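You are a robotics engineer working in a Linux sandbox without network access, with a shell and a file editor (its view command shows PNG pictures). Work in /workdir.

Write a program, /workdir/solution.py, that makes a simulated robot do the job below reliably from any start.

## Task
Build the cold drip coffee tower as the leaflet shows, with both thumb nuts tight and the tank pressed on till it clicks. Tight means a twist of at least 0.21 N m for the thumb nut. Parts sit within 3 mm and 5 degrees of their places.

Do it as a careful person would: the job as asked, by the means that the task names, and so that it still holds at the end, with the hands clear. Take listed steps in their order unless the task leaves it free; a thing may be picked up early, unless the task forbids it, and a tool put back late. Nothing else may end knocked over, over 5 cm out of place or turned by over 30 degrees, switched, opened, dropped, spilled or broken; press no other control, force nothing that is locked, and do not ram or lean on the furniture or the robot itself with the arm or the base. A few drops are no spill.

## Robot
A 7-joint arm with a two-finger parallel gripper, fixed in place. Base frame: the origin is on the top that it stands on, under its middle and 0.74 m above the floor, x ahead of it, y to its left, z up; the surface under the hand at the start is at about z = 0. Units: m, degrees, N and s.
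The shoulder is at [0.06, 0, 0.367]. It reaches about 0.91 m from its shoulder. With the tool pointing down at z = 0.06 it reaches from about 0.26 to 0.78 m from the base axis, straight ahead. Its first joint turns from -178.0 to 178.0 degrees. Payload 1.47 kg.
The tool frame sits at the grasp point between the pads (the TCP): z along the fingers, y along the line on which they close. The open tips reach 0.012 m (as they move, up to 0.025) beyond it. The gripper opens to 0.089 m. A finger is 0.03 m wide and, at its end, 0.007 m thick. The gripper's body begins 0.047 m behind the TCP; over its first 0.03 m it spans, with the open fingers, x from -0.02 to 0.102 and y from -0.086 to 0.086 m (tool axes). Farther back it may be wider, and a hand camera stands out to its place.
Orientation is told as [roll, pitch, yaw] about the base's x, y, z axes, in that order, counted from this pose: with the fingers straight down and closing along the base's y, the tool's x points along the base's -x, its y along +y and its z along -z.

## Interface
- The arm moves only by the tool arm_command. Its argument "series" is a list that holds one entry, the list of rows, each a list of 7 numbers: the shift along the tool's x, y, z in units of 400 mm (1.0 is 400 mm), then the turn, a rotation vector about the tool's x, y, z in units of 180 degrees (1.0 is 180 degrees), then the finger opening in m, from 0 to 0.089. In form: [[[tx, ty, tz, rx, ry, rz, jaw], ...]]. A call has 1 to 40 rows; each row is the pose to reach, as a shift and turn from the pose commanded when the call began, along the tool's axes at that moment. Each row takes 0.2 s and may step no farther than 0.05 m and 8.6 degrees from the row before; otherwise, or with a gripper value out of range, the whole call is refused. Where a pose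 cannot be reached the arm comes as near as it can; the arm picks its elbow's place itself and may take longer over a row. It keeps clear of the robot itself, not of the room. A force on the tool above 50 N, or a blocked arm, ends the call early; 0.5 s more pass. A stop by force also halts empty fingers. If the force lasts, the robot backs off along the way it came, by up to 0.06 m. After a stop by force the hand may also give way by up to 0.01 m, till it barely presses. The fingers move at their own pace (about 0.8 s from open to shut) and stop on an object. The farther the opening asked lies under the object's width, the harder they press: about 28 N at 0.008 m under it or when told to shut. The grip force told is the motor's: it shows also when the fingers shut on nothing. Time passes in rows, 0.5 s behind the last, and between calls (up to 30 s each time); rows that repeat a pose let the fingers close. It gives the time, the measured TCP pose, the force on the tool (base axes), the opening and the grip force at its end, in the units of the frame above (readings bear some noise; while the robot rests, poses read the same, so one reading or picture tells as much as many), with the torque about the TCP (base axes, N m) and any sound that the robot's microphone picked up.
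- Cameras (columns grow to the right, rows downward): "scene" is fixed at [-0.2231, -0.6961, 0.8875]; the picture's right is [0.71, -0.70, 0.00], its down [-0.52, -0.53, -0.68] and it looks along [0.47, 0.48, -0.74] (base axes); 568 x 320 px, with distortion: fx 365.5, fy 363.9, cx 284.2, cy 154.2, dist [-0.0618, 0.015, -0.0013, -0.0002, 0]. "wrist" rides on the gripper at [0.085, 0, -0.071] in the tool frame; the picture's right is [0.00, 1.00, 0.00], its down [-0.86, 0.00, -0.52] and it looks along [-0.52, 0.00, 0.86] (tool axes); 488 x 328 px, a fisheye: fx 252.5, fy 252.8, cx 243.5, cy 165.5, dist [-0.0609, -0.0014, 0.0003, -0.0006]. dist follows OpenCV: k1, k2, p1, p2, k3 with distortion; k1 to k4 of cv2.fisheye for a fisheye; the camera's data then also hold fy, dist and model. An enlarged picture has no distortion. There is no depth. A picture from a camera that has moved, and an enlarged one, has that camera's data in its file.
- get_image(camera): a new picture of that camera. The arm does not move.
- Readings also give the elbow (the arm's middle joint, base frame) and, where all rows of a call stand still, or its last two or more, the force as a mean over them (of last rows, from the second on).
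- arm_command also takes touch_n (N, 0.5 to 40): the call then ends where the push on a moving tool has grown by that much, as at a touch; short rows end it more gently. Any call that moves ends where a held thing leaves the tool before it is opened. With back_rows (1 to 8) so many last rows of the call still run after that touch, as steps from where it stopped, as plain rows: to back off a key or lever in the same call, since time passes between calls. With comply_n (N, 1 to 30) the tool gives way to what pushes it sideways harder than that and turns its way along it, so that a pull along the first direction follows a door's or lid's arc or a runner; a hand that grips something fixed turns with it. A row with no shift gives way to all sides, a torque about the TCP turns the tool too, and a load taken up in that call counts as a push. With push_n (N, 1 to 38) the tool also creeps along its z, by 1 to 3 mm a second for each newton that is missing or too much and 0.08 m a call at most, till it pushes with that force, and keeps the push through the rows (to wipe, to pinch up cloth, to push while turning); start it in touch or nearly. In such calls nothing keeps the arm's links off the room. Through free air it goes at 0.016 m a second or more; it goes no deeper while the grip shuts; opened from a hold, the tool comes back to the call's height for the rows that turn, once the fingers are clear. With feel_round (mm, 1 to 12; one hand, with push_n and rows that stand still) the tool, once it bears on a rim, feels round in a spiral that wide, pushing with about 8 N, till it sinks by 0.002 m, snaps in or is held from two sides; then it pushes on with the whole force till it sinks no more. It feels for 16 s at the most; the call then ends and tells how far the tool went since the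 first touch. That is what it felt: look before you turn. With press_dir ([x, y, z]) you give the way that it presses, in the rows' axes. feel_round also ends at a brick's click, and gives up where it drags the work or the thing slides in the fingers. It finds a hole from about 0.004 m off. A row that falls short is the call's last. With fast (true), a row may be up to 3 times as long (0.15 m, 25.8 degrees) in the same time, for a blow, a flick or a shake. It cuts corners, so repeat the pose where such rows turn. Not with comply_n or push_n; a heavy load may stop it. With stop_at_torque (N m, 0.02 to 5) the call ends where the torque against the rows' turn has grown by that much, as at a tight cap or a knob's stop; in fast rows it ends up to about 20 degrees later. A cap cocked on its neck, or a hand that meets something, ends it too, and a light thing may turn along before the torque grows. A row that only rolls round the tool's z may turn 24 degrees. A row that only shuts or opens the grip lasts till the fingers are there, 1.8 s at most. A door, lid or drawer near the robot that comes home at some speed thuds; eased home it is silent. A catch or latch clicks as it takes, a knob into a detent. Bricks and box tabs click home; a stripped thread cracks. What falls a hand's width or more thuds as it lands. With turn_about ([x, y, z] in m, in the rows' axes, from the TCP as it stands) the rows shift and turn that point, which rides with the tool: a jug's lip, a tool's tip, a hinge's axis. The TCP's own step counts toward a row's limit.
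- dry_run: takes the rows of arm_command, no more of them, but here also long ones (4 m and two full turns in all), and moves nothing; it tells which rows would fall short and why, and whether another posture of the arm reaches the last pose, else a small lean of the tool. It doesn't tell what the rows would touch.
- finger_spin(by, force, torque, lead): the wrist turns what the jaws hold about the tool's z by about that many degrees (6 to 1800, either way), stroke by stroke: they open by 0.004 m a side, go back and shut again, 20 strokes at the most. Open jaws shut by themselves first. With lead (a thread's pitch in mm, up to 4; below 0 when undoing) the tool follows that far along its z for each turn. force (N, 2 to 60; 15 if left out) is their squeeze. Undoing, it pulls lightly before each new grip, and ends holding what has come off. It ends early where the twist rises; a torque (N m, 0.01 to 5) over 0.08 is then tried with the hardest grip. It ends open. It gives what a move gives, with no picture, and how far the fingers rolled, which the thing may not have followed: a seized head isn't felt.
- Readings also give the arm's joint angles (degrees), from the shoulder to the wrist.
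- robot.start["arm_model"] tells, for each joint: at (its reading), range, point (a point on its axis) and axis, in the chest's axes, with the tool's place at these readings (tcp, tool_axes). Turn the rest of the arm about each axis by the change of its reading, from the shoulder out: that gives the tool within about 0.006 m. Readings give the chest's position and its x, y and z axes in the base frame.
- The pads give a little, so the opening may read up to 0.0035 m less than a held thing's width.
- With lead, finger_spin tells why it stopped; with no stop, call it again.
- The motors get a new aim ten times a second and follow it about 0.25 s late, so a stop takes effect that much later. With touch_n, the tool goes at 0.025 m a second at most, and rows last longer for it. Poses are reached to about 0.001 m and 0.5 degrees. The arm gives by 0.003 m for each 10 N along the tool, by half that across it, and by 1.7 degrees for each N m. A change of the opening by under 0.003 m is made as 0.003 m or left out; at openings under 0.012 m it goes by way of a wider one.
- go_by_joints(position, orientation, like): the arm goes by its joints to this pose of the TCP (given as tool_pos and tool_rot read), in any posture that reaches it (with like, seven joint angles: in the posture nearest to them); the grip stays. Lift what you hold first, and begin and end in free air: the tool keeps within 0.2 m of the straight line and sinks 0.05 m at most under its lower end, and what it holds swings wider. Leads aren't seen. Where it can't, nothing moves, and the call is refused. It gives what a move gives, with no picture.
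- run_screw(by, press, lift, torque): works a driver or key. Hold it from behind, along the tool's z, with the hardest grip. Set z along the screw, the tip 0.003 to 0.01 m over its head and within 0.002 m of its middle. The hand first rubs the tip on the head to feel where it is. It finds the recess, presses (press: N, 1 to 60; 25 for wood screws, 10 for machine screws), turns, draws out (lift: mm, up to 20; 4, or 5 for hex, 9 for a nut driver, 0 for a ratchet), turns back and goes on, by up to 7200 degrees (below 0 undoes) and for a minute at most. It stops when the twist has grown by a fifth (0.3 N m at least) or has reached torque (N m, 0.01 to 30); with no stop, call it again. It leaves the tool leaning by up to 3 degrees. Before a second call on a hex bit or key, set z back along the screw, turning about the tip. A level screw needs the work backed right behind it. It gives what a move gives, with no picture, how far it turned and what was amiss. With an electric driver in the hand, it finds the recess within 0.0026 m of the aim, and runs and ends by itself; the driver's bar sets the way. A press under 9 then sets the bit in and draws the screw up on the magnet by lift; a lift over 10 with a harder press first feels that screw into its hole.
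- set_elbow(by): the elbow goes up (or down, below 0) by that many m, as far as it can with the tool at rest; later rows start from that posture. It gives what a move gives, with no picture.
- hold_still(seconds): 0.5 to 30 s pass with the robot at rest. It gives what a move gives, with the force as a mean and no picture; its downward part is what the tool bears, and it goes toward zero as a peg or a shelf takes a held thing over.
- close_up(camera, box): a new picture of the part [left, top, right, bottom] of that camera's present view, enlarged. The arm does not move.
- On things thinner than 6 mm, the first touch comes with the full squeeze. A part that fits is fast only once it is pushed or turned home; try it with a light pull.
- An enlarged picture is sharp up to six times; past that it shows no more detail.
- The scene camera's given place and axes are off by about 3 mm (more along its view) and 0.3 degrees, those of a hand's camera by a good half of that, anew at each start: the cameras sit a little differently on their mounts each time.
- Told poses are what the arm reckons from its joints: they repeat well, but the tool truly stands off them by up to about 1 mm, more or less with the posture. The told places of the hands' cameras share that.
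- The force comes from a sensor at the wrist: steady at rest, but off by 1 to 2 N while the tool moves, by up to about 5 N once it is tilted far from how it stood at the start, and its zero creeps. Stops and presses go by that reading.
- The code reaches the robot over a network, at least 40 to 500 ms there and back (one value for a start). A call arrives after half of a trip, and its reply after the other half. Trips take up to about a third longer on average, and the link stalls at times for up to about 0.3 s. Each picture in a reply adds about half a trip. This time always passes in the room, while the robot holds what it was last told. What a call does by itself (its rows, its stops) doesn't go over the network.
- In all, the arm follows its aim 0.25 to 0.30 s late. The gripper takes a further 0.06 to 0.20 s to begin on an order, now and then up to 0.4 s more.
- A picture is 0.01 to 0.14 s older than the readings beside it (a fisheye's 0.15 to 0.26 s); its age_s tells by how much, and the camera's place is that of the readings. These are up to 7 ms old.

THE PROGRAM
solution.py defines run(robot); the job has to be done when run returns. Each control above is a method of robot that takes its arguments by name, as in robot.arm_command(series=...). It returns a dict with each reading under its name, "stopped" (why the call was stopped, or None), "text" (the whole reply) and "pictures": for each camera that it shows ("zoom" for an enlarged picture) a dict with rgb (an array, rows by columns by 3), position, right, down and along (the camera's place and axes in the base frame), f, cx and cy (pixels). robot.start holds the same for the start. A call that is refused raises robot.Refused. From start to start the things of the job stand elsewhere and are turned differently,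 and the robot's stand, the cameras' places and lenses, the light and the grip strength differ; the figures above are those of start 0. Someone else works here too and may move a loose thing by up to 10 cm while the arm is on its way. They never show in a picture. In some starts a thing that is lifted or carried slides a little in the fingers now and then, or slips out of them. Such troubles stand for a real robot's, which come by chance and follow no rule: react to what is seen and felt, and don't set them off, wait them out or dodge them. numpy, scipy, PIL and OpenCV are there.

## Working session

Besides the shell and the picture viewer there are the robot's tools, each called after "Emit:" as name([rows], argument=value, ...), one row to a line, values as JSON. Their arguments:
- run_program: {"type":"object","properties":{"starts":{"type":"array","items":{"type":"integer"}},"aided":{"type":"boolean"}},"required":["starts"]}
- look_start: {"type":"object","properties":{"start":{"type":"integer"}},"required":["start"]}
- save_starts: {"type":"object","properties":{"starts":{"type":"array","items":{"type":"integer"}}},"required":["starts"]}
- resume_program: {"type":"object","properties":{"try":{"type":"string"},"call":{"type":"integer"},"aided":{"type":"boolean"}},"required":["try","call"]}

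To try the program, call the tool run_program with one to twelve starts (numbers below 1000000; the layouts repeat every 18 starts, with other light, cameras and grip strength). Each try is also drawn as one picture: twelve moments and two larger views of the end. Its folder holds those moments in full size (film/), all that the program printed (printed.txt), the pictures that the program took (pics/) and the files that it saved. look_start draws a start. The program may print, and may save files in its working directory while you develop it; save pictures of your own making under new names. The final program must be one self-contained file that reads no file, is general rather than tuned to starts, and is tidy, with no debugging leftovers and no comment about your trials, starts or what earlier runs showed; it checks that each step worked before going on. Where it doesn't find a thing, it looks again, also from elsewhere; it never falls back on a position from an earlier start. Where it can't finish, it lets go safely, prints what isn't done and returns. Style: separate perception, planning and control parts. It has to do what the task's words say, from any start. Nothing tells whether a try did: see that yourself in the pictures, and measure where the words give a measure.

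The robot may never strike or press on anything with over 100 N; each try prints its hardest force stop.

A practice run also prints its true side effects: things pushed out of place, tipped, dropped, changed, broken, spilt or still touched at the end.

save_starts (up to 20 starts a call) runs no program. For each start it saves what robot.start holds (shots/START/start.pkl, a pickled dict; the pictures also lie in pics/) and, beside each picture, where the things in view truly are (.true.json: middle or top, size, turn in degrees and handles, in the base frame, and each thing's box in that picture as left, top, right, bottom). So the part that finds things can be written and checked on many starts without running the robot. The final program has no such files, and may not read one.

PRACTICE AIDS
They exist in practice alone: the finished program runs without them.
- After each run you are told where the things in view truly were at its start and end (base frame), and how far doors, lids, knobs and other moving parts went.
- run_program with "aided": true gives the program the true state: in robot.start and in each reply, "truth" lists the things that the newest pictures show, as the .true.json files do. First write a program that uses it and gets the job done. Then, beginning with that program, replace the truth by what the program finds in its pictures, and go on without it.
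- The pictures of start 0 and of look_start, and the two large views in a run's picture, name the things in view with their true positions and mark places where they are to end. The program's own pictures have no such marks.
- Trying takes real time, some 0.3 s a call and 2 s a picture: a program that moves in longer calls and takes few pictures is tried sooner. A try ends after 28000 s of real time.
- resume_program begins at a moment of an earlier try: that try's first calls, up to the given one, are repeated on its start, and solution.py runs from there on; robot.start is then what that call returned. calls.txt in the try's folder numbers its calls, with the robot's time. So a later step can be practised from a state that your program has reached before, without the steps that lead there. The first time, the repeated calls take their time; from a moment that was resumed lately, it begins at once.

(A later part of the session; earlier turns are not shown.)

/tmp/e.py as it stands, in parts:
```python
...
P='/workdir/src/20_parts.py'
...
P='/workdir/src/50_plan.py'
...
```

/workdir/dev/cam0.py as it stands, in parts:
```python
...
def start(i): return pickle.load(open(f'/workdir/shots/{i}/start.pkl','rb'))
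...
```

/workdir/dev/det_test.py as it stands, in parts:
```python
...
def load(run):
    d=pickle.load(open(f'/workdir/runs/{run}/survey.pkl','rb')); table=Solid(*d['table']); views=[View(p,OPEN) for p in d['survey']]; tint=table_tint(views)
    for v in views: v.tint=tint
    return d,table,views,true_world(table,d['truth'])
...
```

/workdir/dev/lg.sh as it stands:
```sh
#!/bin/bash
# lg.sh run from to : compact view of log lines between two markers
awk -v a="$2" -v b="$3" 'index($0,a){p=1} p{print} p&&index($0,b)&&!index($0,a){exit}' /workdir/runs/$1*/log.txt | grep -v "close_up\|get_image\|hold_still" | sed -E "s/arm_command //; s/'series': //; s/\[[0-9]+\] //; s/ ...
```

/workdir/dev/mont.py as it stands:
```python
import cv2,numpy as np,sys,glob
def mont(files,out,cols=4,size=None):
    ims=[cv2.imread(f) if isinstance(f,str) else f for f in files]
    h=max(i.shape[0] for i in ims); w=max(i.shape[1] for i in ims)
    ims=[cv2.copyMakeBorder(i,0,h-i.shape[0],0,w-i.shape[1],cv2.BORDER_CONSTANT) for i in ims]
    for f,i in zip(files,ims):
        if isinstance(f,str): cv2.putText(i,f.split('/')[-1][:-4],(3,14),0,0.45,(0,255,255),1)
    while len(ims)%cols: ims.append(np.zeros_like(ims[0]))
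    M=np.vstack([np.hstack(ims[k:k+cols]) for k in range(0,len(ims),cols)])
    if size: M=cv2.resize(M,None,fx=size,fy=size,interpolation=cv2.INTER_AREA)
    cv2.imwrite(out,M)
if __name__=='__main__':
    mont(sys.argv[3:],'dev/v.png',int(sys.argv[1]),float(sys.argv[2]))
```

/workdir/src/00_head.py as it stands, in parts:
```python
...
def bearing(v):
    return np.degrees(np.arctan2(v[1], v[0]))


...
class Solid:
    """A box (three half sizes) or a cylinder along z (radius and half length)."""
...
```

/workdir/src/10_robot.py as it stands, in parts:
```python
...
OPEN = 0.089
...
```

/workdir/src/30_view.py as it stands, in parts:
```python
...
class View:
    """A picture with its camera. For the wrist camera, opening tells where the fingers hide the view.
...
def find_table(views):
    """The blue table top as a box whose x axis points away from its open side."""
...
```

```bash
cd /workdir && export OMP_NUM_THREADS=1 OPENBLAS_NUM_THREADS=1 && cat > /tmp/a.py <<'E'
exec(open('/workdir/dev/env.py').read())
for f in sorted(glob.glob('runs/01[67]*/end.pkl')):
    d=pickle.load(open(f,'rb')); t=Solid(*d['world']['table'][0]); n=int(f.split('start')[1].split('/')[0])
    s=start(n%18); P=s['pictures']; t0=find_table([View(P['scene']),View(P['wrist'],OPEN)])
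    print(n,n%18,t.at[:2,3],np.array(t.half),'%.1f'%bearing(t.at[:3,0]),'| ref',t0.at[:2,3],np.array(t0.half),'%.1f'%bearing(t0.at[:3,0]))
ims=[]
for n in (73,88):
    s=pickle.load(open(f'runs/017_start{n}/end.pkl','rb'))['start']
    for c in ('scene','wrist'): ims.append(s['pictures'][c]['rgb'][...,::-1].copy())
mont(ims,'dev/v.png',2,1.0)
E
python3 /tmp/a.py; cat runs/017_start88/log.txt | cut -c1-250 | head -30
```

```text
23 5 [ 0.3  -0.14] [0.39 0.59 0.02] -0.0 | ref [ 0.305 -0.14 ] [0.395 0.6   0.02 ] 0.0
28 10 [0.3   0.205] [0.39  0.595 0.02 ] -0.0 | ref [0.3028 0.1987] [0.3928 0.6013 0.02  ] 0.5
30 12 [ 0.295 -0.185] [0.395 0.605 0.02 ] -0.0 | ref [ 0.29  -0.175] [0.4   0.615 0.02 ] -0.0
72 0 [ 0.3  -0.19] [0.39 0.59 0.02] -0.0 | ref [ 0.3   -0.185] [0.39  0.595 0.02 ] -0.0
73 1 [0.2578 0.1576] [0.4457 1.0718 0.02  ] 6.0 | ref [ 0.295 -0.29 ] [0.385 0.59  0.02 ] -0.0
74 2 [ 0.2943 -0.1356] [0.3992 0.5991 0.02  ] -45.7 | ref [ 0.2875 -0.1325] [0.4031 0.6046 0.02  ] -45.0
75 3 [ 0.3   -0.095] [0.39  0.595 0.02 ] -0.0 | ref [ 0.295 -0.085] [0.395 0.595 0.02 ] -0.0
79 7 [ 0.36  -0.065] [0.3924 0.5975 0.02  ] -45.0 | ref [ 0.3455 -0.0502] [0.3755 0.5997 0.02  ] -45.4
83 11 [ 0.215 -0.195] [0.4031 0.601  0.02  ] -45.0 | ref [ 0.2125 -0.2075] [0.396  0.5975 0.02  ] -45.0
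85 13 [ 0.2989 -0.0789] [0.3964 0.6015 0.02  ] -0.5 | ref [ 0.3  -0.09] [0.39 0.59 0.02] -0.0
87 15 [ 0.305 -0.08 ] [0.395 0.6   0.02 ] -0.0 | ref [ 0.295 -0.085] [0.395 0.595 0.02 ] 0.0
88 16 [0.3   0.215] [0.39  0.595 0.02 ] -0.0 | ref [0.295 0.205] [0.395 0.605 0.02 ] 0.0
89 17 [ 0.18  -0.235] [0.3995 0.6046 0.02  ] -45.0 | ref [ 0.19  -0.235] [0.3924 0.5975 0.02  ] -45.0
1 [1] arm_command {'series': '3 rows->[0.0, 0.0, -104.1, 0.0, 0.0, 0.0, 89.0]'} 1.4 [0.225, 0.3922, 0.3599] [0.1, 0.0, 0.1] [-0.2, 0.3, -0.2] [-0.04, -0.03, 0.0] 0.0888 0.0 [60.7, -9.7, 6.1, 121.9, 1.1, 67.7, -113.8] 
2 [13] go_by_joints {'position': [0.117, 0.354, 0.564], 'orientation': [25.951, 14.96, 9.668], 'like': [76.607, -33.527, -8.005, 116.182, 20.778, 81.251, -117.183]} 9.7 [0.1171, 0.3536, 0.5643] [26.2, 14.8, 9.6] [0.1, -0.2, 0.6] [0.0, 0.0, -0.02] 0.0
3 [15] go_by_joints {'position': [0.362, 0.123, 0.55], 'orientation': [4.581, 9.33, -110.918], 'like': [15.486, -32.586, 2.093, 112.133, 5.573, 91.022, -50.781]} 12.0 [0.362, 0.1222, 0.5504] [4.4, 9.5, -110.9] [-0.1, -0.3, 0.3] [0.02, 0.0, -0.01] 0.0
4 [16] go_by_joints {'position': [0.288, -0.189, 0.562], 'orientation': [14.516, 6.682, 128.158], 'like': [-44.627, -31.371, 11.485, 107.767, -10.054, 100.944, 15.938]} 14.3 [0.288, -0.1888, 0.562] [14.3, 6.6, 127.8] [-0.1, 0.1, -0.5] [-0.02, 0.0, 0.
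5 [18] go_by_joints {'position': [0.005, -0.265, 0.602], 'orientation': [7.708, 34.303, 4.513], 'like': [-104.741, -30.157, 20.878, 103.4, -25.681, 110.865, 82.657]} 16.6 [0.0053, -0.2652, 0.6017] [7.6, 34.4, 4.4] [0.2, -0.3, 0.2] [0.03, 0.0, -0.02] 
6 [19] go_by_joints {'position': [-0.054, -0.267, 0.42], 'orientation': [-0.0, 0.0, 16.817], 'like': [-113.064, -37.135, -0.0, 134.272, 0.008, 82.863, 50.143]} 18.3 [-0.0537, -0.2671, 0.4199] [0.1, -0.1, 17.1] [-0.1, -0.2, 0.0] [0.04, -0.01, 0.01] 0.
7 [20] go_by_joints {'position': [-0.054, -0.267, 0.379], 'orientation': [-0.0, 0.0, 16.817], 'like': [-113.063, -37.489, 0.0, 141.186, 0.008, 76.303, 50.143]} 19.4 [-0.0531, -0.267, 0.379] [0.1, -0.1, 17.1] [0.1, 0.0, -0.2] [0.0, 0.01, 0.01] 0.0888 
8 [21] hold_still {'seconds': 0.5} 20.7 [-0.0534, -0.2672, 0.3793] [0.1, 0.0, 17.0] [0.0, 0.0, -0.1] [0.01, 0.01, 0.01] 0.0888 0.1 [-109.6, -37.5, -2.6, 141.1, -1.6, 76.4, 51.7] mean force: [0.09, -0.07, -0.04]
9 [22] get_image {'camera': 'wrist'} 
# !! travel Trouble there is no free way for the arm
# !! travel Trouble there is no free way for the arm
# !! travel Trouble there is no free way for the arm
# !! travel Trouble there is no free way for the arm
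# !! travel Trouble there is no free way for the arm
# !! travel Trouble there is no free way for the arm
# !! travel Trouble there is no free way for the arm
# !! travel Trouble there is no free way for the arm
# !! travel Trouble there is no free way for the arm
# guess 0.6s 1 False  d001
# guess 0.5s 1 False  d002
# !! travel Trouble there is no free way for the arm
# !! travel Trouble there is no free way for the arm
# !! travel Trouble there is no free way for the arm
# !! travel Trouble there is no free way for the arm
# !! travel Trouble there is no free way for the arm
# !! travel Trouble there is no free way for the arm
# !! travel Trouble there is no free way for the arm
# !! travel Trouble there is no free way for the arm
# !! travel Trouble there is no free way for the arm
# !! travel Trouble there is no free way for the arm
```

View /workdir/dev/v.png

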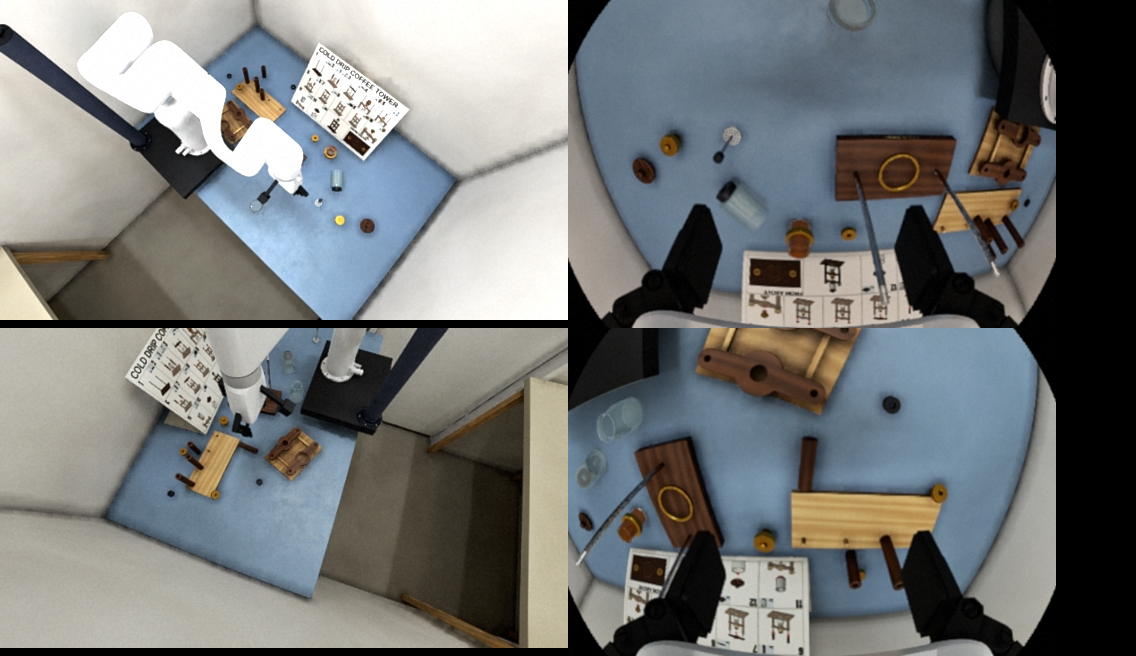

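```bash
cd /workdir && dev/lg.sh 017_start72 "=== STEP 2" "=== STEP 3" 250 | tail -14; echo; dev/lg.sh 017_start79 "=== STEP 11" "=== STEP 13" 215 | grep -v "2[01] rows->\|go_by_joints" | sed -E "s/\{'by'.*1.25\}//; s/mean force: [^|]*//" | awk '/finger_spin/{n++; if(n%5!=1 && !/stopped/) next} {print}' | sed -n 14,110p
```

```text
199 {'2 rows->[0,-80,-0.1,0,0,0,44]'} 348.0 [0.3078,-0.1014,0.3271] [0,1.4,156.7] [0,0.4,-1.1] [-0.06,0,0] 0.056 28.4 
# d053 _sight_seat w1.44 ev0.96 len0.11 d [-0,-0,0.5] 0.2deg rods [288,-135.8,122.4] t0.0 y6.4  T[0.288,-0.136,0.122],0)]
# d054 check w0.80 ev0.64 len0.85 d [-0.2,-0.1,-0] 0.0deg carafe [303.7,-99.6,310.6] t0.1 y156.6  T[0.309,-0.102,0.313],2)]
# d055 check w0.81 ev0.65 len0.84 d [-0.1,-0.1,-0] 0.1deg carafe [303.8,-99.5,310.6] t0.1 y156.6  T[0.309,-0.102,0.313],2)]
# in hand [-5.2,-0,53.6] [0.024,0.001,-1]
204 {'2 rows->[0,40,-0.5,-0,-0,0.2,44]'} 353.0 [0.2916,-0.138,0.3277] [0,1.4,156.7] [0.1,0.7,-1.1] [-0.12,0.02,0] 0.056 28.1 
205 {'6 rows->[-5.6,-0.2,238.5,0,0,0,44]','touch_n': 4} 363.5 [0.292,-0.1375,0.0893] [0,1.4,156.8] [0.2,0.4,-1.2] [-0.06,0.02,0] 0.056 27.6 
206 {'11 rows->[-0.4,-0,16,0,0,0,44]','touch_n': 4} 366.1 [0.2919,-0.1378,0.0785] [0,1.5,156.7] [-0.2,0.8,0] [-0.12,-0.01,0] 0.056 27.7 stopped in row 9: TOUCH
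# insert True [0.3,-0.4,1.9]
207 {'1 rows->[0,0,0,0,0,0,74]'} 367.6 [0.2919,-0.1379,0.0784] [0,1.5,156.8] [0,0.5,-0.5] [-0.09,0,0] 0.0744 0.0 mean force: [-0.08,0.56,-0.43]
208 {'1 rows->[0.6,0,-25,0,0,0,74]'} 368.7 [0.2912,-0.1379,0.1032] [0,1.6,156.7] [0.2,-0.1,-0.6] [0,0.02,-0.01] 0.0744 0.0 
# d056 _verify w0.63 ev0.58 len0.89 d [1.6,-0,1.5] 0.0deg carafe [289.5,-135.8,61.9] t0.0 y6.4  T[0.29,-0.136,0.063],8)]
211 {'6 rows->[5.3,0.2,-223.7,0,0,0,74]'} 372.9 [0.2913,-0.1381,0.3267] [0.1,1.6,156.7] [0.2,0,-0.6] [0,0.02,-0.01] 0.0744 0.0 
# === STEP 3 wide-hole shelf call 211

568 {'3 rows->[0,-0,-80,0,0,0,18]'} 842.4 [0.7198,-0.0187,0.1481] [0,-0.1,179.7] [-0.6,0.4,-0.8] [-0.04,-0.12,0.01] 0.03 27.9 
# d149 check w1.46 ev1.00 len0.15 d [-0.4,-0,-0.3] 0.0deg thumb nut [719.6,-18.6,127] t0.0 y179.9  T[0.72,-0.017,0.128],0)]
# d150 check w1.46 ev1.00 len0.15 d [-0.4,-0,-0.4] 0.1deg thumb nut [719.5,-18.6,126.9] t0.1 y179.9  T[0.72,-0.017,0.128],0)]
# in hand [-0.4,-0.2,28] [-0.002,0.002,-1]
573 {'1 rows->[0,40,0.1,0,0,0,18]'} 850.1 [0.3181,-0.1727,0.3077] [0.1,0,129.1] [-0.8,0.5,-0.8] [-0.05,-0.13,0.01] 0.0295 27.7 
577 {'2 rows->[-0,-80,-0.2,0,0,0,18]'} 853.4 [0.3798,-0.1228,0.3085] [0.2,-0.1,129.1] [-1,0.7,-0.7] [-0.08,-0.16,0.01] 0.0295 28.1 
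# d151 _sight_seat w1.43 ev0.95 len0.07 d [0.4,0.4,0.3] 0.1deg rods [413.3,-118.3,122] t0.0 y24.1  T[0.414,-0.117,0.132],0)]
# d152 _sight_seat w1.45 ev0.98 len0.03 d [0.1,-0,0.1] 0.0deg rod [349.5,-146.9,122.1] t0.0 y24.1 
# d153 check w1.46 ev1.00 len0.14 d [-0.2,0.2,-0.4] 0.0deg thumb nut [379.7,-122.7,287.5] t0.1 y129.3  T[0.38,-0.122,0.288],1)]
# d154 check w1.46 ev1.00 len0.14 d [-0.3,0.4,-0.6] 0.1deg thumb nut [379.6,-122.6,287.4] t0.1 y129.3  T[0.38,-0.122,0.288],1)]
# in hand [-0.4,-0.2,28] [-0.002,0.002,-1]
582 {'1 rows->[-0,39.4,-0.3,0,-0,0.1,18]'} 856.9 [0.3492,-0.1482,0.3084] [0.1,-0.1,129.1] [-0.6,0.4,-0.6] [-0.04,-0.11,0.01] 0.0295 27.8 
583 {'1 rows->[0.1,-0.1,31,0,0,0,18]','touch_n': 4} 858.9 [0.3492,-0.1481,0.2779] [0.2,-0.1,129.1] [-0.6,0.2,-0.4] [-0.01,-0.12,0.01] 0.0295 28.0 
584 {'11 rows->[0,-0,16,0,0,0,18]','touch_n': 4} 861.1 [0.3491,-0.1474,0.27] [0.2,-0.1,129.1] [-0.7,0.8,0.1] [-0.02,-0.11,0.01] 0.0295 27.8 stopped in row 8: TOUCH
585 {'6 rows->[0,0,0,0,0,0,18]','push_n': 8,'press_dir': [0.002,-0.002,1],'feel_round': 3} 863.6 [0.3488,-0.1472,0.2644] [0.4,-0.2,129.1] [-0.6,0.3,0.3] [-0.03,-0.12,0.01] 0.0288 27.1 |
# insert True [-0.8,0.2,5.8]
586 {'1 rows->[0,0,0,0,0,0,40]'} 864.9 [0.3488,-0.1472,0.2644] [0.4,-0.2,129.1] [-0.7,0.5,0] [-0.07,-0.12,0.02] 0.0401 0.0 
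587 {'14 rows->[0.2,-0.7,-0,0.1,0.5,-94,40]'} 868.3 [0.3496,-0.1468,0.2645] [0.1,-0.2,-136.9] [-0.7,0.6,0] [-0.07,-0.14,0.01] 0.0403 0.0 
588 finger_spin  876.6 [0.3482,-0.1474,0.264] [0.1,0,83.2] [-0.8,0.4,0] [-0.05,-0.15,0.01] 0.0444 0.1 | fingers rolled: 140.0 | stroke
598 finger_spin  941.6 [0.3483,-0.1478,0.2617] [0,-0.1,82.9] [-0.7,0.2,0] [-0.01,-0.12,0.01] 0.0449 0.1 | fingers rolled: 140.0 | stro
608 finger_spin  1007.5 [0.3484,-0.1478,0.2601] [-0.2,-0.2,83.4] [-0.7,0.2,0] [-0.02,-0.13,0] 0.0449 0.1 | fingers rolled: 140.0 | stro
618 finger_spin  1080.7 [0.3481,-0.1464,0.2592] [0.1,0.1,170.1] [-0.6,0.1,0] [-0.01,-0.12,0] 0.0444 0.0 | fingers rolled: 113.0 | strok
619 {'1 rows->[0,0,0,0,0,0,48]'} 1082.2 [0.3481,-0.1464,0.2593] [0.1,0.1,170.1] [-0.6,0.2,-0.1] [-0.02,-0.12,0] 0.0475 0.1 
620 {'1 rows->[0,0,-25,0,0,0,48]'} 1083.1 [0.3479,-0.1464,0.2848] [0.1,0.2,170.1] [-0.6,0,0] [0.01,-0.14,0] 0.0475 0.0 
# d155 _verify w1.43 ev0.99 len0.18 d [-0.9,0.1,-0.7] 0.0deg thumb nut [348.6,-146.8,237.4] t0.0 y24.1  T[0.349,-0.146,0.237],0)]
623 {'1 rows->[0,0,-24.4,0,0,0,48]'} 1085.4 [0.3481,-0.1465,0.3091] [0.1,0.2,170.1] [-0.6,0.4,0.1] [-0.04,-0.11,0] 0.0475 0.2 
# === STEP 12 thumb nut call 623
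# move 0.1s thumb nut [671.8,136.2,17.4] t0.0 y0.0 hold 0 room 19.0 spot None
# d156 _sight w1.47 ev0.99 len0.18 d [0.5,-0,-0.2] 0.0deg thumb nut [672.3,136.2,17.2] t0.0 y-165.0  T[0.672,0.139,0.018],0)]
628 {'3 rows->[0.5,0.2,80.2,0,-0,0,48]','touch_n': 5} 1096.0 [0.6723,0.1363,0.0781] [-0.1,-0.1,-165] [-0.5,-0.1,-0.1] [0.02,-0.11,0] 0.0475 0.1 
629 {'1 rows->[-0,-0,22,0,0,0,48]','touch_n': 5} 1097.5 [0.6722,0.1363,0.0562] [-0.1,-0.1,-165] [-0.5,0.2,0.2] [-0.01,-0.11,0] 0.0475 0.0 
# d157 _sight w1.46 ev0.99 len0.18 d [0.4,0.1,-0.5] 0.0deg thumb nut [672.2,136.3,16.9] t0.0 y-165.0  T[0.672,0.139,0.018],0)]
632 {'7 rows->[-0.1,-0.1,18.3,0,0,-0,48]','touch_n': 5} 1101.1 [0.6725,0.1364,0.038] [-0.1,0,-165] [-0.4,0.4,0.1] [-0.05,-0.1,0] 0.0475 0.1 
633 {'1 rows->[0,0,0,0,0,0,18]'} 1102.4 [0.6723,0.1365,0.0377] [-0.1,-0.1,-165] [-0.4,0.4,0.1] [-0.01,-0.07,0.01] 0.03 27.9 
# d158 take w1.44 ev0.99 len0.15 d [-0.3,0.1,0] 0.0deg thumb nut [672,136,16.9] t0.0 y-165.0  T[0.672,0.138,0.018],0)]
# d159 take w1.44 ev0.99 len0.15 d [0,-0,0.1] 0.0deg thumb nut [672,136,16.9] t0.0 y-165.0  T[0.672,0.138,0.018],0)]
636 {'1 rows->[0,0,-18,0,0,0,18]'} 1104.8 [0.6719,0.1362,0.0561] [-0.1,-0.1,-165] [-0.5,0,-0.3] [0.01,-0.12,0] 0.03 27.9 
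637 {'1 rows->[0,0,-22,0,0,0,18]'} 1105.8 [0.6722,0.1363,0.0778] [-0.1,-0.1,-165] [-0.4,0.1,-0.7] [0,-0.1,0] 0.03 28.0 
638 {'2 rows->[0,0,-80,0,0,0,18]'} 1106.8 [0.6713,0.1361,0.1577] [-0.1,-0.1,-165] [-0.4,0.2,-0.2] [-0.01,-0.09,0] 0.0259 1.4 heard: thud
# !! check Trouble the thumb nut slipped out of the fingers
# RECOVER Trouble the thumb nut slipped out of the fingers
641 {'1 rows->[0,0,0,0,0,0,40]'} 1109.4 [0.6719,0.1362,0.158] [-0.1,-0.1,-165] [-0.6,0,0] [0.01,-0.12,0] 0.0396 0.0 
642 {'1 rows->[0,0,0,0,0,0,89]'} 1110.8 [0.6719,0.1362,0.158] [-0.1,-0.1,-165] [-0.5,0,0] [0.01,-0.11,0] 0.0888 0.1 
# guess 0.1s 1 False thumb nut [678,136.7,17.5] t0.0 y0.0 d160
# d161 identify 1.3s [678,137,18] thumb nut [676.8,136.4,17.5] t0.0 y0.0 ev0.00
# move 0.1s thumb nut [676.8,136.4,17.5] t0.0 y0.0 hold 0 room 17.9 spot None
655 {'1 rows->[0,0,0,0,0,0,48]'} 1129.9 [0.7117,0.144,0.2695] [0,15,-167.6] [-0.2,0.3,0.4] [-0.04,-0.04,-0.01] 0.048 0.1 
# d162 _sight w1.47 ev0.99 len0.18 d [0.2,0.3,-0.1] 0.0deg thumb nut [677,136.7,17.4] t0.0 y-165.0  T[0.677,0.139,0.018],0)]
659 {'3 rows->[0.3,-0.2,80.1,0,-0,0,48]','touch_n': 5} 1136.3 [0.6767,0.1363,0.0784] [0.1,0.2,-165.1] [-0.5,0,0.2] [0.01,-0.11,0] 0.048 0.1 
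660 {'1 rows->[-0,0,22,0,0,0,48]','touch_n': 5} 1137.9 [0.6777,0.1364,0.0564] [0.1,0.2,-165.1] [-0.7,0.1,0.1] [0,-0.13,0] 0.048 0.1 
# d163 _sight w1.46 ev0.99 len0.18 d [0.1,0.4,-0.4] 0.0deg thumb nut [676.9,136.8,17.1] t0.0 y-165.0  T[0.677,0.139,0.018],0)]
663 {'7 rows->[-0.1,-0.1,18.3,0,0,0,48]','touch_n': 5} 1141.5 [0.6769,0.1371,0.0378] [0.1,0.2,-165.1] [-0.5,0.1,0.1] [0,-0.11,-0.01] 0.048 0.1 
664 {'1 rows->[0,0,0,0,0,0,18]'} 1142.7 [0.6771,0.1371,0.038] [0,0.2,-165.1] [-0.4,0.2,0.3] [0.02,-0.11,-0.01] 0.03 27.7 
# d164 take w1.44 ev1.00 len0.15 d [-0.1,0.1,-0.1] 0.0deg thumb nut [676.8,136.9,17] t0.0 y-165.0  T[0.677,0.139,0.018],0)]
# d165 take w1.44 ev1.00 len0.15 d [-0.2,-0.1,-0.2] 0.0deg thumb nut [676.6,136.8,16.8] t0.0 y-165.0  T[0.677,0.139,0.018],0)]
667 {'1 rows->[0,-0,-18,0,0,0,18]'} 1145.1 [0.6767,0.137,0.0559] [0.1,0.2,-165.1] [-0.5,0,-0.3] [0.01,-0.11,0] 0.03 28.1 
668 {'1 rows->[0,-0,-22,0,0,0,18]'} 1146.1 [0.6773,0.1369,0.079] [0,0.2,-165.1] [-0.2,0.3,-0.3] [-0.04,-0.08,0] 0.03 28.2 
669 {'2 rows->[0,-0,-80,0,0,0,18]'} 1147.3 [0.6769,0.1371,0.1583] [0,0.1,-165.1] [-0.5,0,-0.1] [0.01,-0.12,0] 0.03 27.8 
# d166 check w1.46 ev1.00 len0.15 d [-0.5,-0.1,-0.5] 0.0deg thumb nut [676.4,136.4,136.4] t0.0 y-165.0  T[0.677,0.139,0.138],0)]
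# d167 check w1.46 ev0.99 len0.15 d [-0.4,-0.1,-0.5] 0.3deg thumb nut [676.4,136.4,136.3] t0.3 y-165.0  T[0.677,0.139,0.138],0)]
# in hand [-1,-0.2,28.2] [0.004,0.003,-1]
673 {'1 rows->[-0,40,0.1,0,0,0,18]'} 1152.1 [0.454,-0.1225,0.3089] [0.2,0.3,144] [-0.3,0.3,-0.4] [-0.02,-0.1,0] 0.03 28.4 
677 {'2 rows->[0,-80,-0.2,0,0,0,18]'} 1154.6 [0.5015,-0.0579,0.3081] [0.2,0.2,144] [-0.5,0.2,-0.6] [-0.02,-0.12,0] 0.03 27.9 
# d168 _sight_seat w1.43 ev0.96 len0.03 d [-0.9,-0.4,0.2] 0.0deg rods [412.4,-118.7,121.9] t0.0 y24.1  T[0.413,-0.118,0.132],0)]
# d169 _sight_seat w1.42 ev0.95 len0.03 d [0,0,-0] 0.0deg rod [476.3,-90.1,121.9] t0.0 y24.1 
# d170 check w1.38 ev1.00 len0.15 d [-0.3,0.2,-0.3] 0.0deg thumb nut [500.4,-57.3,287.6] t0.1 y144.1  T[0.501,-0.056,0.288],0)]
# d171 check w1.38 ev1.00 len0.15 d [-0.4,0.3,-0.4] 0.0deg thumb nut [500.3,-57.2,287.4] t0.1 y144.1  T[0.501,-0.056,0.288],0)]
# in hand [-1,-0.2,28.2] [0.004,0.003,-1]
682 {'2 rows->[-0.6,40.8,-0.1,0,0,-0,18]'} 1158.1 [0.4763,-0.0907,0.3082] [0.1,0.3,144] [-0.7,0.3,-0.4] [-0.03,-0.13,0] 0.03 27.7 
683 {'1 rows->[-0.1,-0.1,31,0,0,0,18]','touch_n': 4} 1160.0 [0.4769,-0.0905,0.2776] [0.1,0.3,144] [-0.4,0.2,-0.5] [-0.02,-0.11,0] 0.03 27.9 
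684 {'11 rows->[-0.1,-0,16,0,0,0,18]','touch_n': 4} 1162.3 [0.4769,-0.0903,0.2695] [0.1,0.3,144] [-0.9,0.2,-0.6] [-0.01,-0.11,0] 0.03 28.5 stopped in row 8: TOUCH
685 {'6 rows->[0,0,0,0,0,0,18]','push_n': 8,'press_dir': [-0.004,-0.003,1],'feel_round': 3} 1179.7 [0.4793,-0.0892,0.2637] [-0.6,1.3,140.1] [6,-2.2,7.4] [-0.07,-0.21,-0.06] 0.0295 27.8 |
# insert True [2.3,1.5,5.1]
686 {'1 rows->[0,0,0,0,0,0,40]'} 1181.2 [0.4793,-0.0893,0.2636] [-0.6,1.3,140.1] [-0.4,0.1,0.5] [-0.01,-0.11,0] 0.0396 0.1 
687 {'14 rows->[-1.7,2.6,0,0.7,-1.5,-97.7,40]'} 1184.6 [0.4718,-0.0891,0.2576] [-0.7,-0.4,-121.7] [2.1,-3.1,0.9] [-0.04,-0.11,-0.05] 0.0401 1.9 
696 finger_spin  1244.9 [0.4808,-0.0771,0.2615] [0.3,0.1,97.9] [-0.6,0.2,0.5] [-0.02,-0.12,0] 0.0449 0.1 | fingers rolled: 140.0 | stro
706 finger_spin  1315.5 [0.4756,-0.0927,0.263] [0.2,-0.3,-122.6] [-0.3,0.2,0.2] [-0.01,-0.08,0] 0.0 22.6 | fingers rolled: 0.0 | stroke
707 {'1 rows->[2.6,-0.8,-0,0.2,0.3,-0.4,40]'} 1316.9 [0.4757,-0.0896,0.263] [-0.2,0,-122.2] [-2.6,0.7,0.7] [-0.05,-0.1,-0.02] 0.0396 0.0 
709 {'1 rows->[-0.1,0.6,-0,-0.2,0,0,40]'} 1321.0 [0.4763,-0.0905,0.2639] [-0.2,0,-122.2] [-0.4,0.4,0.2] [-0.04,-0.09,0] 0.0401 0.1 
711 {'1 rows->[0.3,-0.1,-0,0.2,0.3,0,40]'} 1325.2 [0.4762,-0.09,0.2638] [-0.2,0,-122.2] [-0.6,0.3,0.1] [-0.03,-0.12,0] 0.0401 0.0 
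713 {'1 rows->[0.1,0.1,-0,-0.2,0,0,40]'} 1329.3 [0.4762,-0.0901,0.2636] [0.2,0.4,-122.2] [-0.4,0.1,-0.1] [0,-0.1,0] 0.0401 0.1 
715 {'1 rows->[0.1,0.1,0,0.2,-0.4,0,40]'} 1333.5 [0.4764,-0.0901,0.2635] [-0.2,0,-122.2] [-0.6,0.3,-0.1] [-0.04,-0.11,0.01] 0.0401 0.2 
716 finger_spin  1336.3 [0.4763,-0.0901,0.2635] [-0.2,0,-122.2] [-0.4,0.3,0.1] [-0.03,-0.09,0] 0.0 23.3 | fingers rolled: 0.0 | strokes
717 {'1 rows->[-0,0,-0,-0.2,0,0,40]'} 1337.7 [0.4763,-0.09,0.2635] [0.2,-0.3,-122.2] [-0.6,0.1,0.1] [0.01,-0.12,0] 0.0401 0.1 
719 {'1 rows->[-0.1,0.1,0,0.2,0.3,0,40]'} 1340.9 [0.4764,-0.0902,0.2635] [-0.2,0,-122.2] [-0.3,0,0.3] [0.01,-0.08,0] 0.0401 0.1 
721 {'1 rows->[0,-0.1,0,-0.2,0,0,40]'} 1344.8 [0.4764,-0.0902,0.2633] [-0.2,0,-122.2] [-0.4,0.2,0.2] [-0.01,-0.09,0] 0.0401 0.0 
723 {'1 rows->[0.1,-0,0,0.2,-0.4,0,40]'} 1348.7 [0.4764,-0.0902,0.2632] [-0.2,0,-122.2] [-0.4,0.1,0] [0,-0.09,0] 0.0401 0.1 
725 {'1 rows->[-0.4,0.4,0,-0,0.1,-0.1,40]'} 1352.8 [0.4764,-0.0906,0.2631] [0,-0.1,-122.3] [-0.3,0.3,0] [-0.03,-0.08,0] 0.0401 0.0 
726 finger_spin  1355.6 [0.4764,-0.0905,0.2631] [0,-0.1,-122.3] [-0.2,0.3,-0.1] [-0.02,-0.07,0] 0.0 23.4 | fingers rolled: 0.0 | stroke
727 {'1 rows->[0.3,-0.3,-0,-0,0.1,-0.1,40]'} 1357.0 [0.477,-0.0904,0.2637] [0.1,-0.1,-122.3] [-0.2,0.2,0.2] [-0.01,-0.09,0] 0.0401 0.1 
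729 {'1 rows->[-0.3,-0.7,0,-0,0.1,-0.1,40]'} 1360.8 [0.4761,-0.0903,0.2633] [0,-0.1,-122.3] [-0.2,0.1,0] [-0.01,-0.06,0.01] 0.0401 0.1 
731 {'1 rows->[-0.6,0.8,0,0,0.1,0.4,40]'} 1365.0 [0.4763,-0.0907,0.2632] [-0.3,0.2,-122.3] [-0.6,0.3,0.3] [-0.04,-0.12,0] 0.0401 0.1 
733 {'1 rows->[0.4,-0.3,0,-0.3,-0.2,-0.1,40]'} 1368.8 [0.4763,-0.0905,0.2632] [0.1,-0.1,-122.3] [-0.4,0.4,0.1] [-0.03,-0.1,0.01] 0.0401 0.0 
735 {'1 rows->[0.3,-0.2,-0,-0,0.1,-0.1,40]'} 1373.0 [0.476,-0.0896,0.2632] [0,-0.1,-122.3] [-0.5,0.5,0.2] [-0.04,-0.11,0.01] 0.0401 0.1 
736 finger_spin  1375.7 [0.4761,-0.0895,0.2631] [0.2,0,-122.3] [-0.5,0.4,0.1] [-0.04,-0.1,0.01] 0.0 22.3 | fingers rolled: 0.0 | stroke
737 {'1 rows->[-0.4,0.5,0,0.2,0,-0.1,40]'} 1377.1 [0.4765,-0.0904,0.2631] [0.2,0,-122.3] [-0.4,0.1,0.3] [-0.02,-0.08,0] 0.0401 0.0 
# RECOVER Trouble the thumb nut does not get tight
```

```bash
cd /workdir; wc -l src/*; ls dev runs | head -100
```

```text
   204 src/00_head.py
   138 src/10_robot.py
   297 src/20_parts.py
   128 src/30_view.py
   196 src/32_fit.py
   178 src/35_detect.py
    51 src/40_camera.py
   295 src/50_plan.py
    90 src/70_arm.py
   141 src/75_scout.py
   159 src/80_hand.py
   194 src/90_build.py
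  2071 total
dev:
ba.py
base0.py
build.sh
cal0.py
cam0.py
colours.py
det_all.py
det_test.py
ed.py
env.py
gripview.py
hook.py
kin0.py
lg.sh
logrobot.py
mont.py
plan_test.py
sheet.py
sheet_scene0.png
sheet_scene1.png
sheet_scene2.png
sheet_wrist0.png
sheet_wrist1.png
sheet_wrist2.png
show.py
truth.py
truthworld.py
v.png
v2.png
why.py
x_aided.py
x_survey.py
x_survey2.py

runs:
002_start1
003_start0
004_start6
005_start6
006_start0
007_start18
007_start19
007_start20
008_start19
009_start18
009_start32
010_start18
010_start32
011_start39
011_start53
012_start18
013_start56
013_start58
013_start59
013_start61
013_start62
013_start63
013_start64
013_start66
013_start67
013_start70
014_start23
015_start23
016_start23
016_start28
016_start30
017_start72
017_start73
017_start74
017_start75
017_start79
017_start83
017_start85
017_start87
017_start88
017_start89
```

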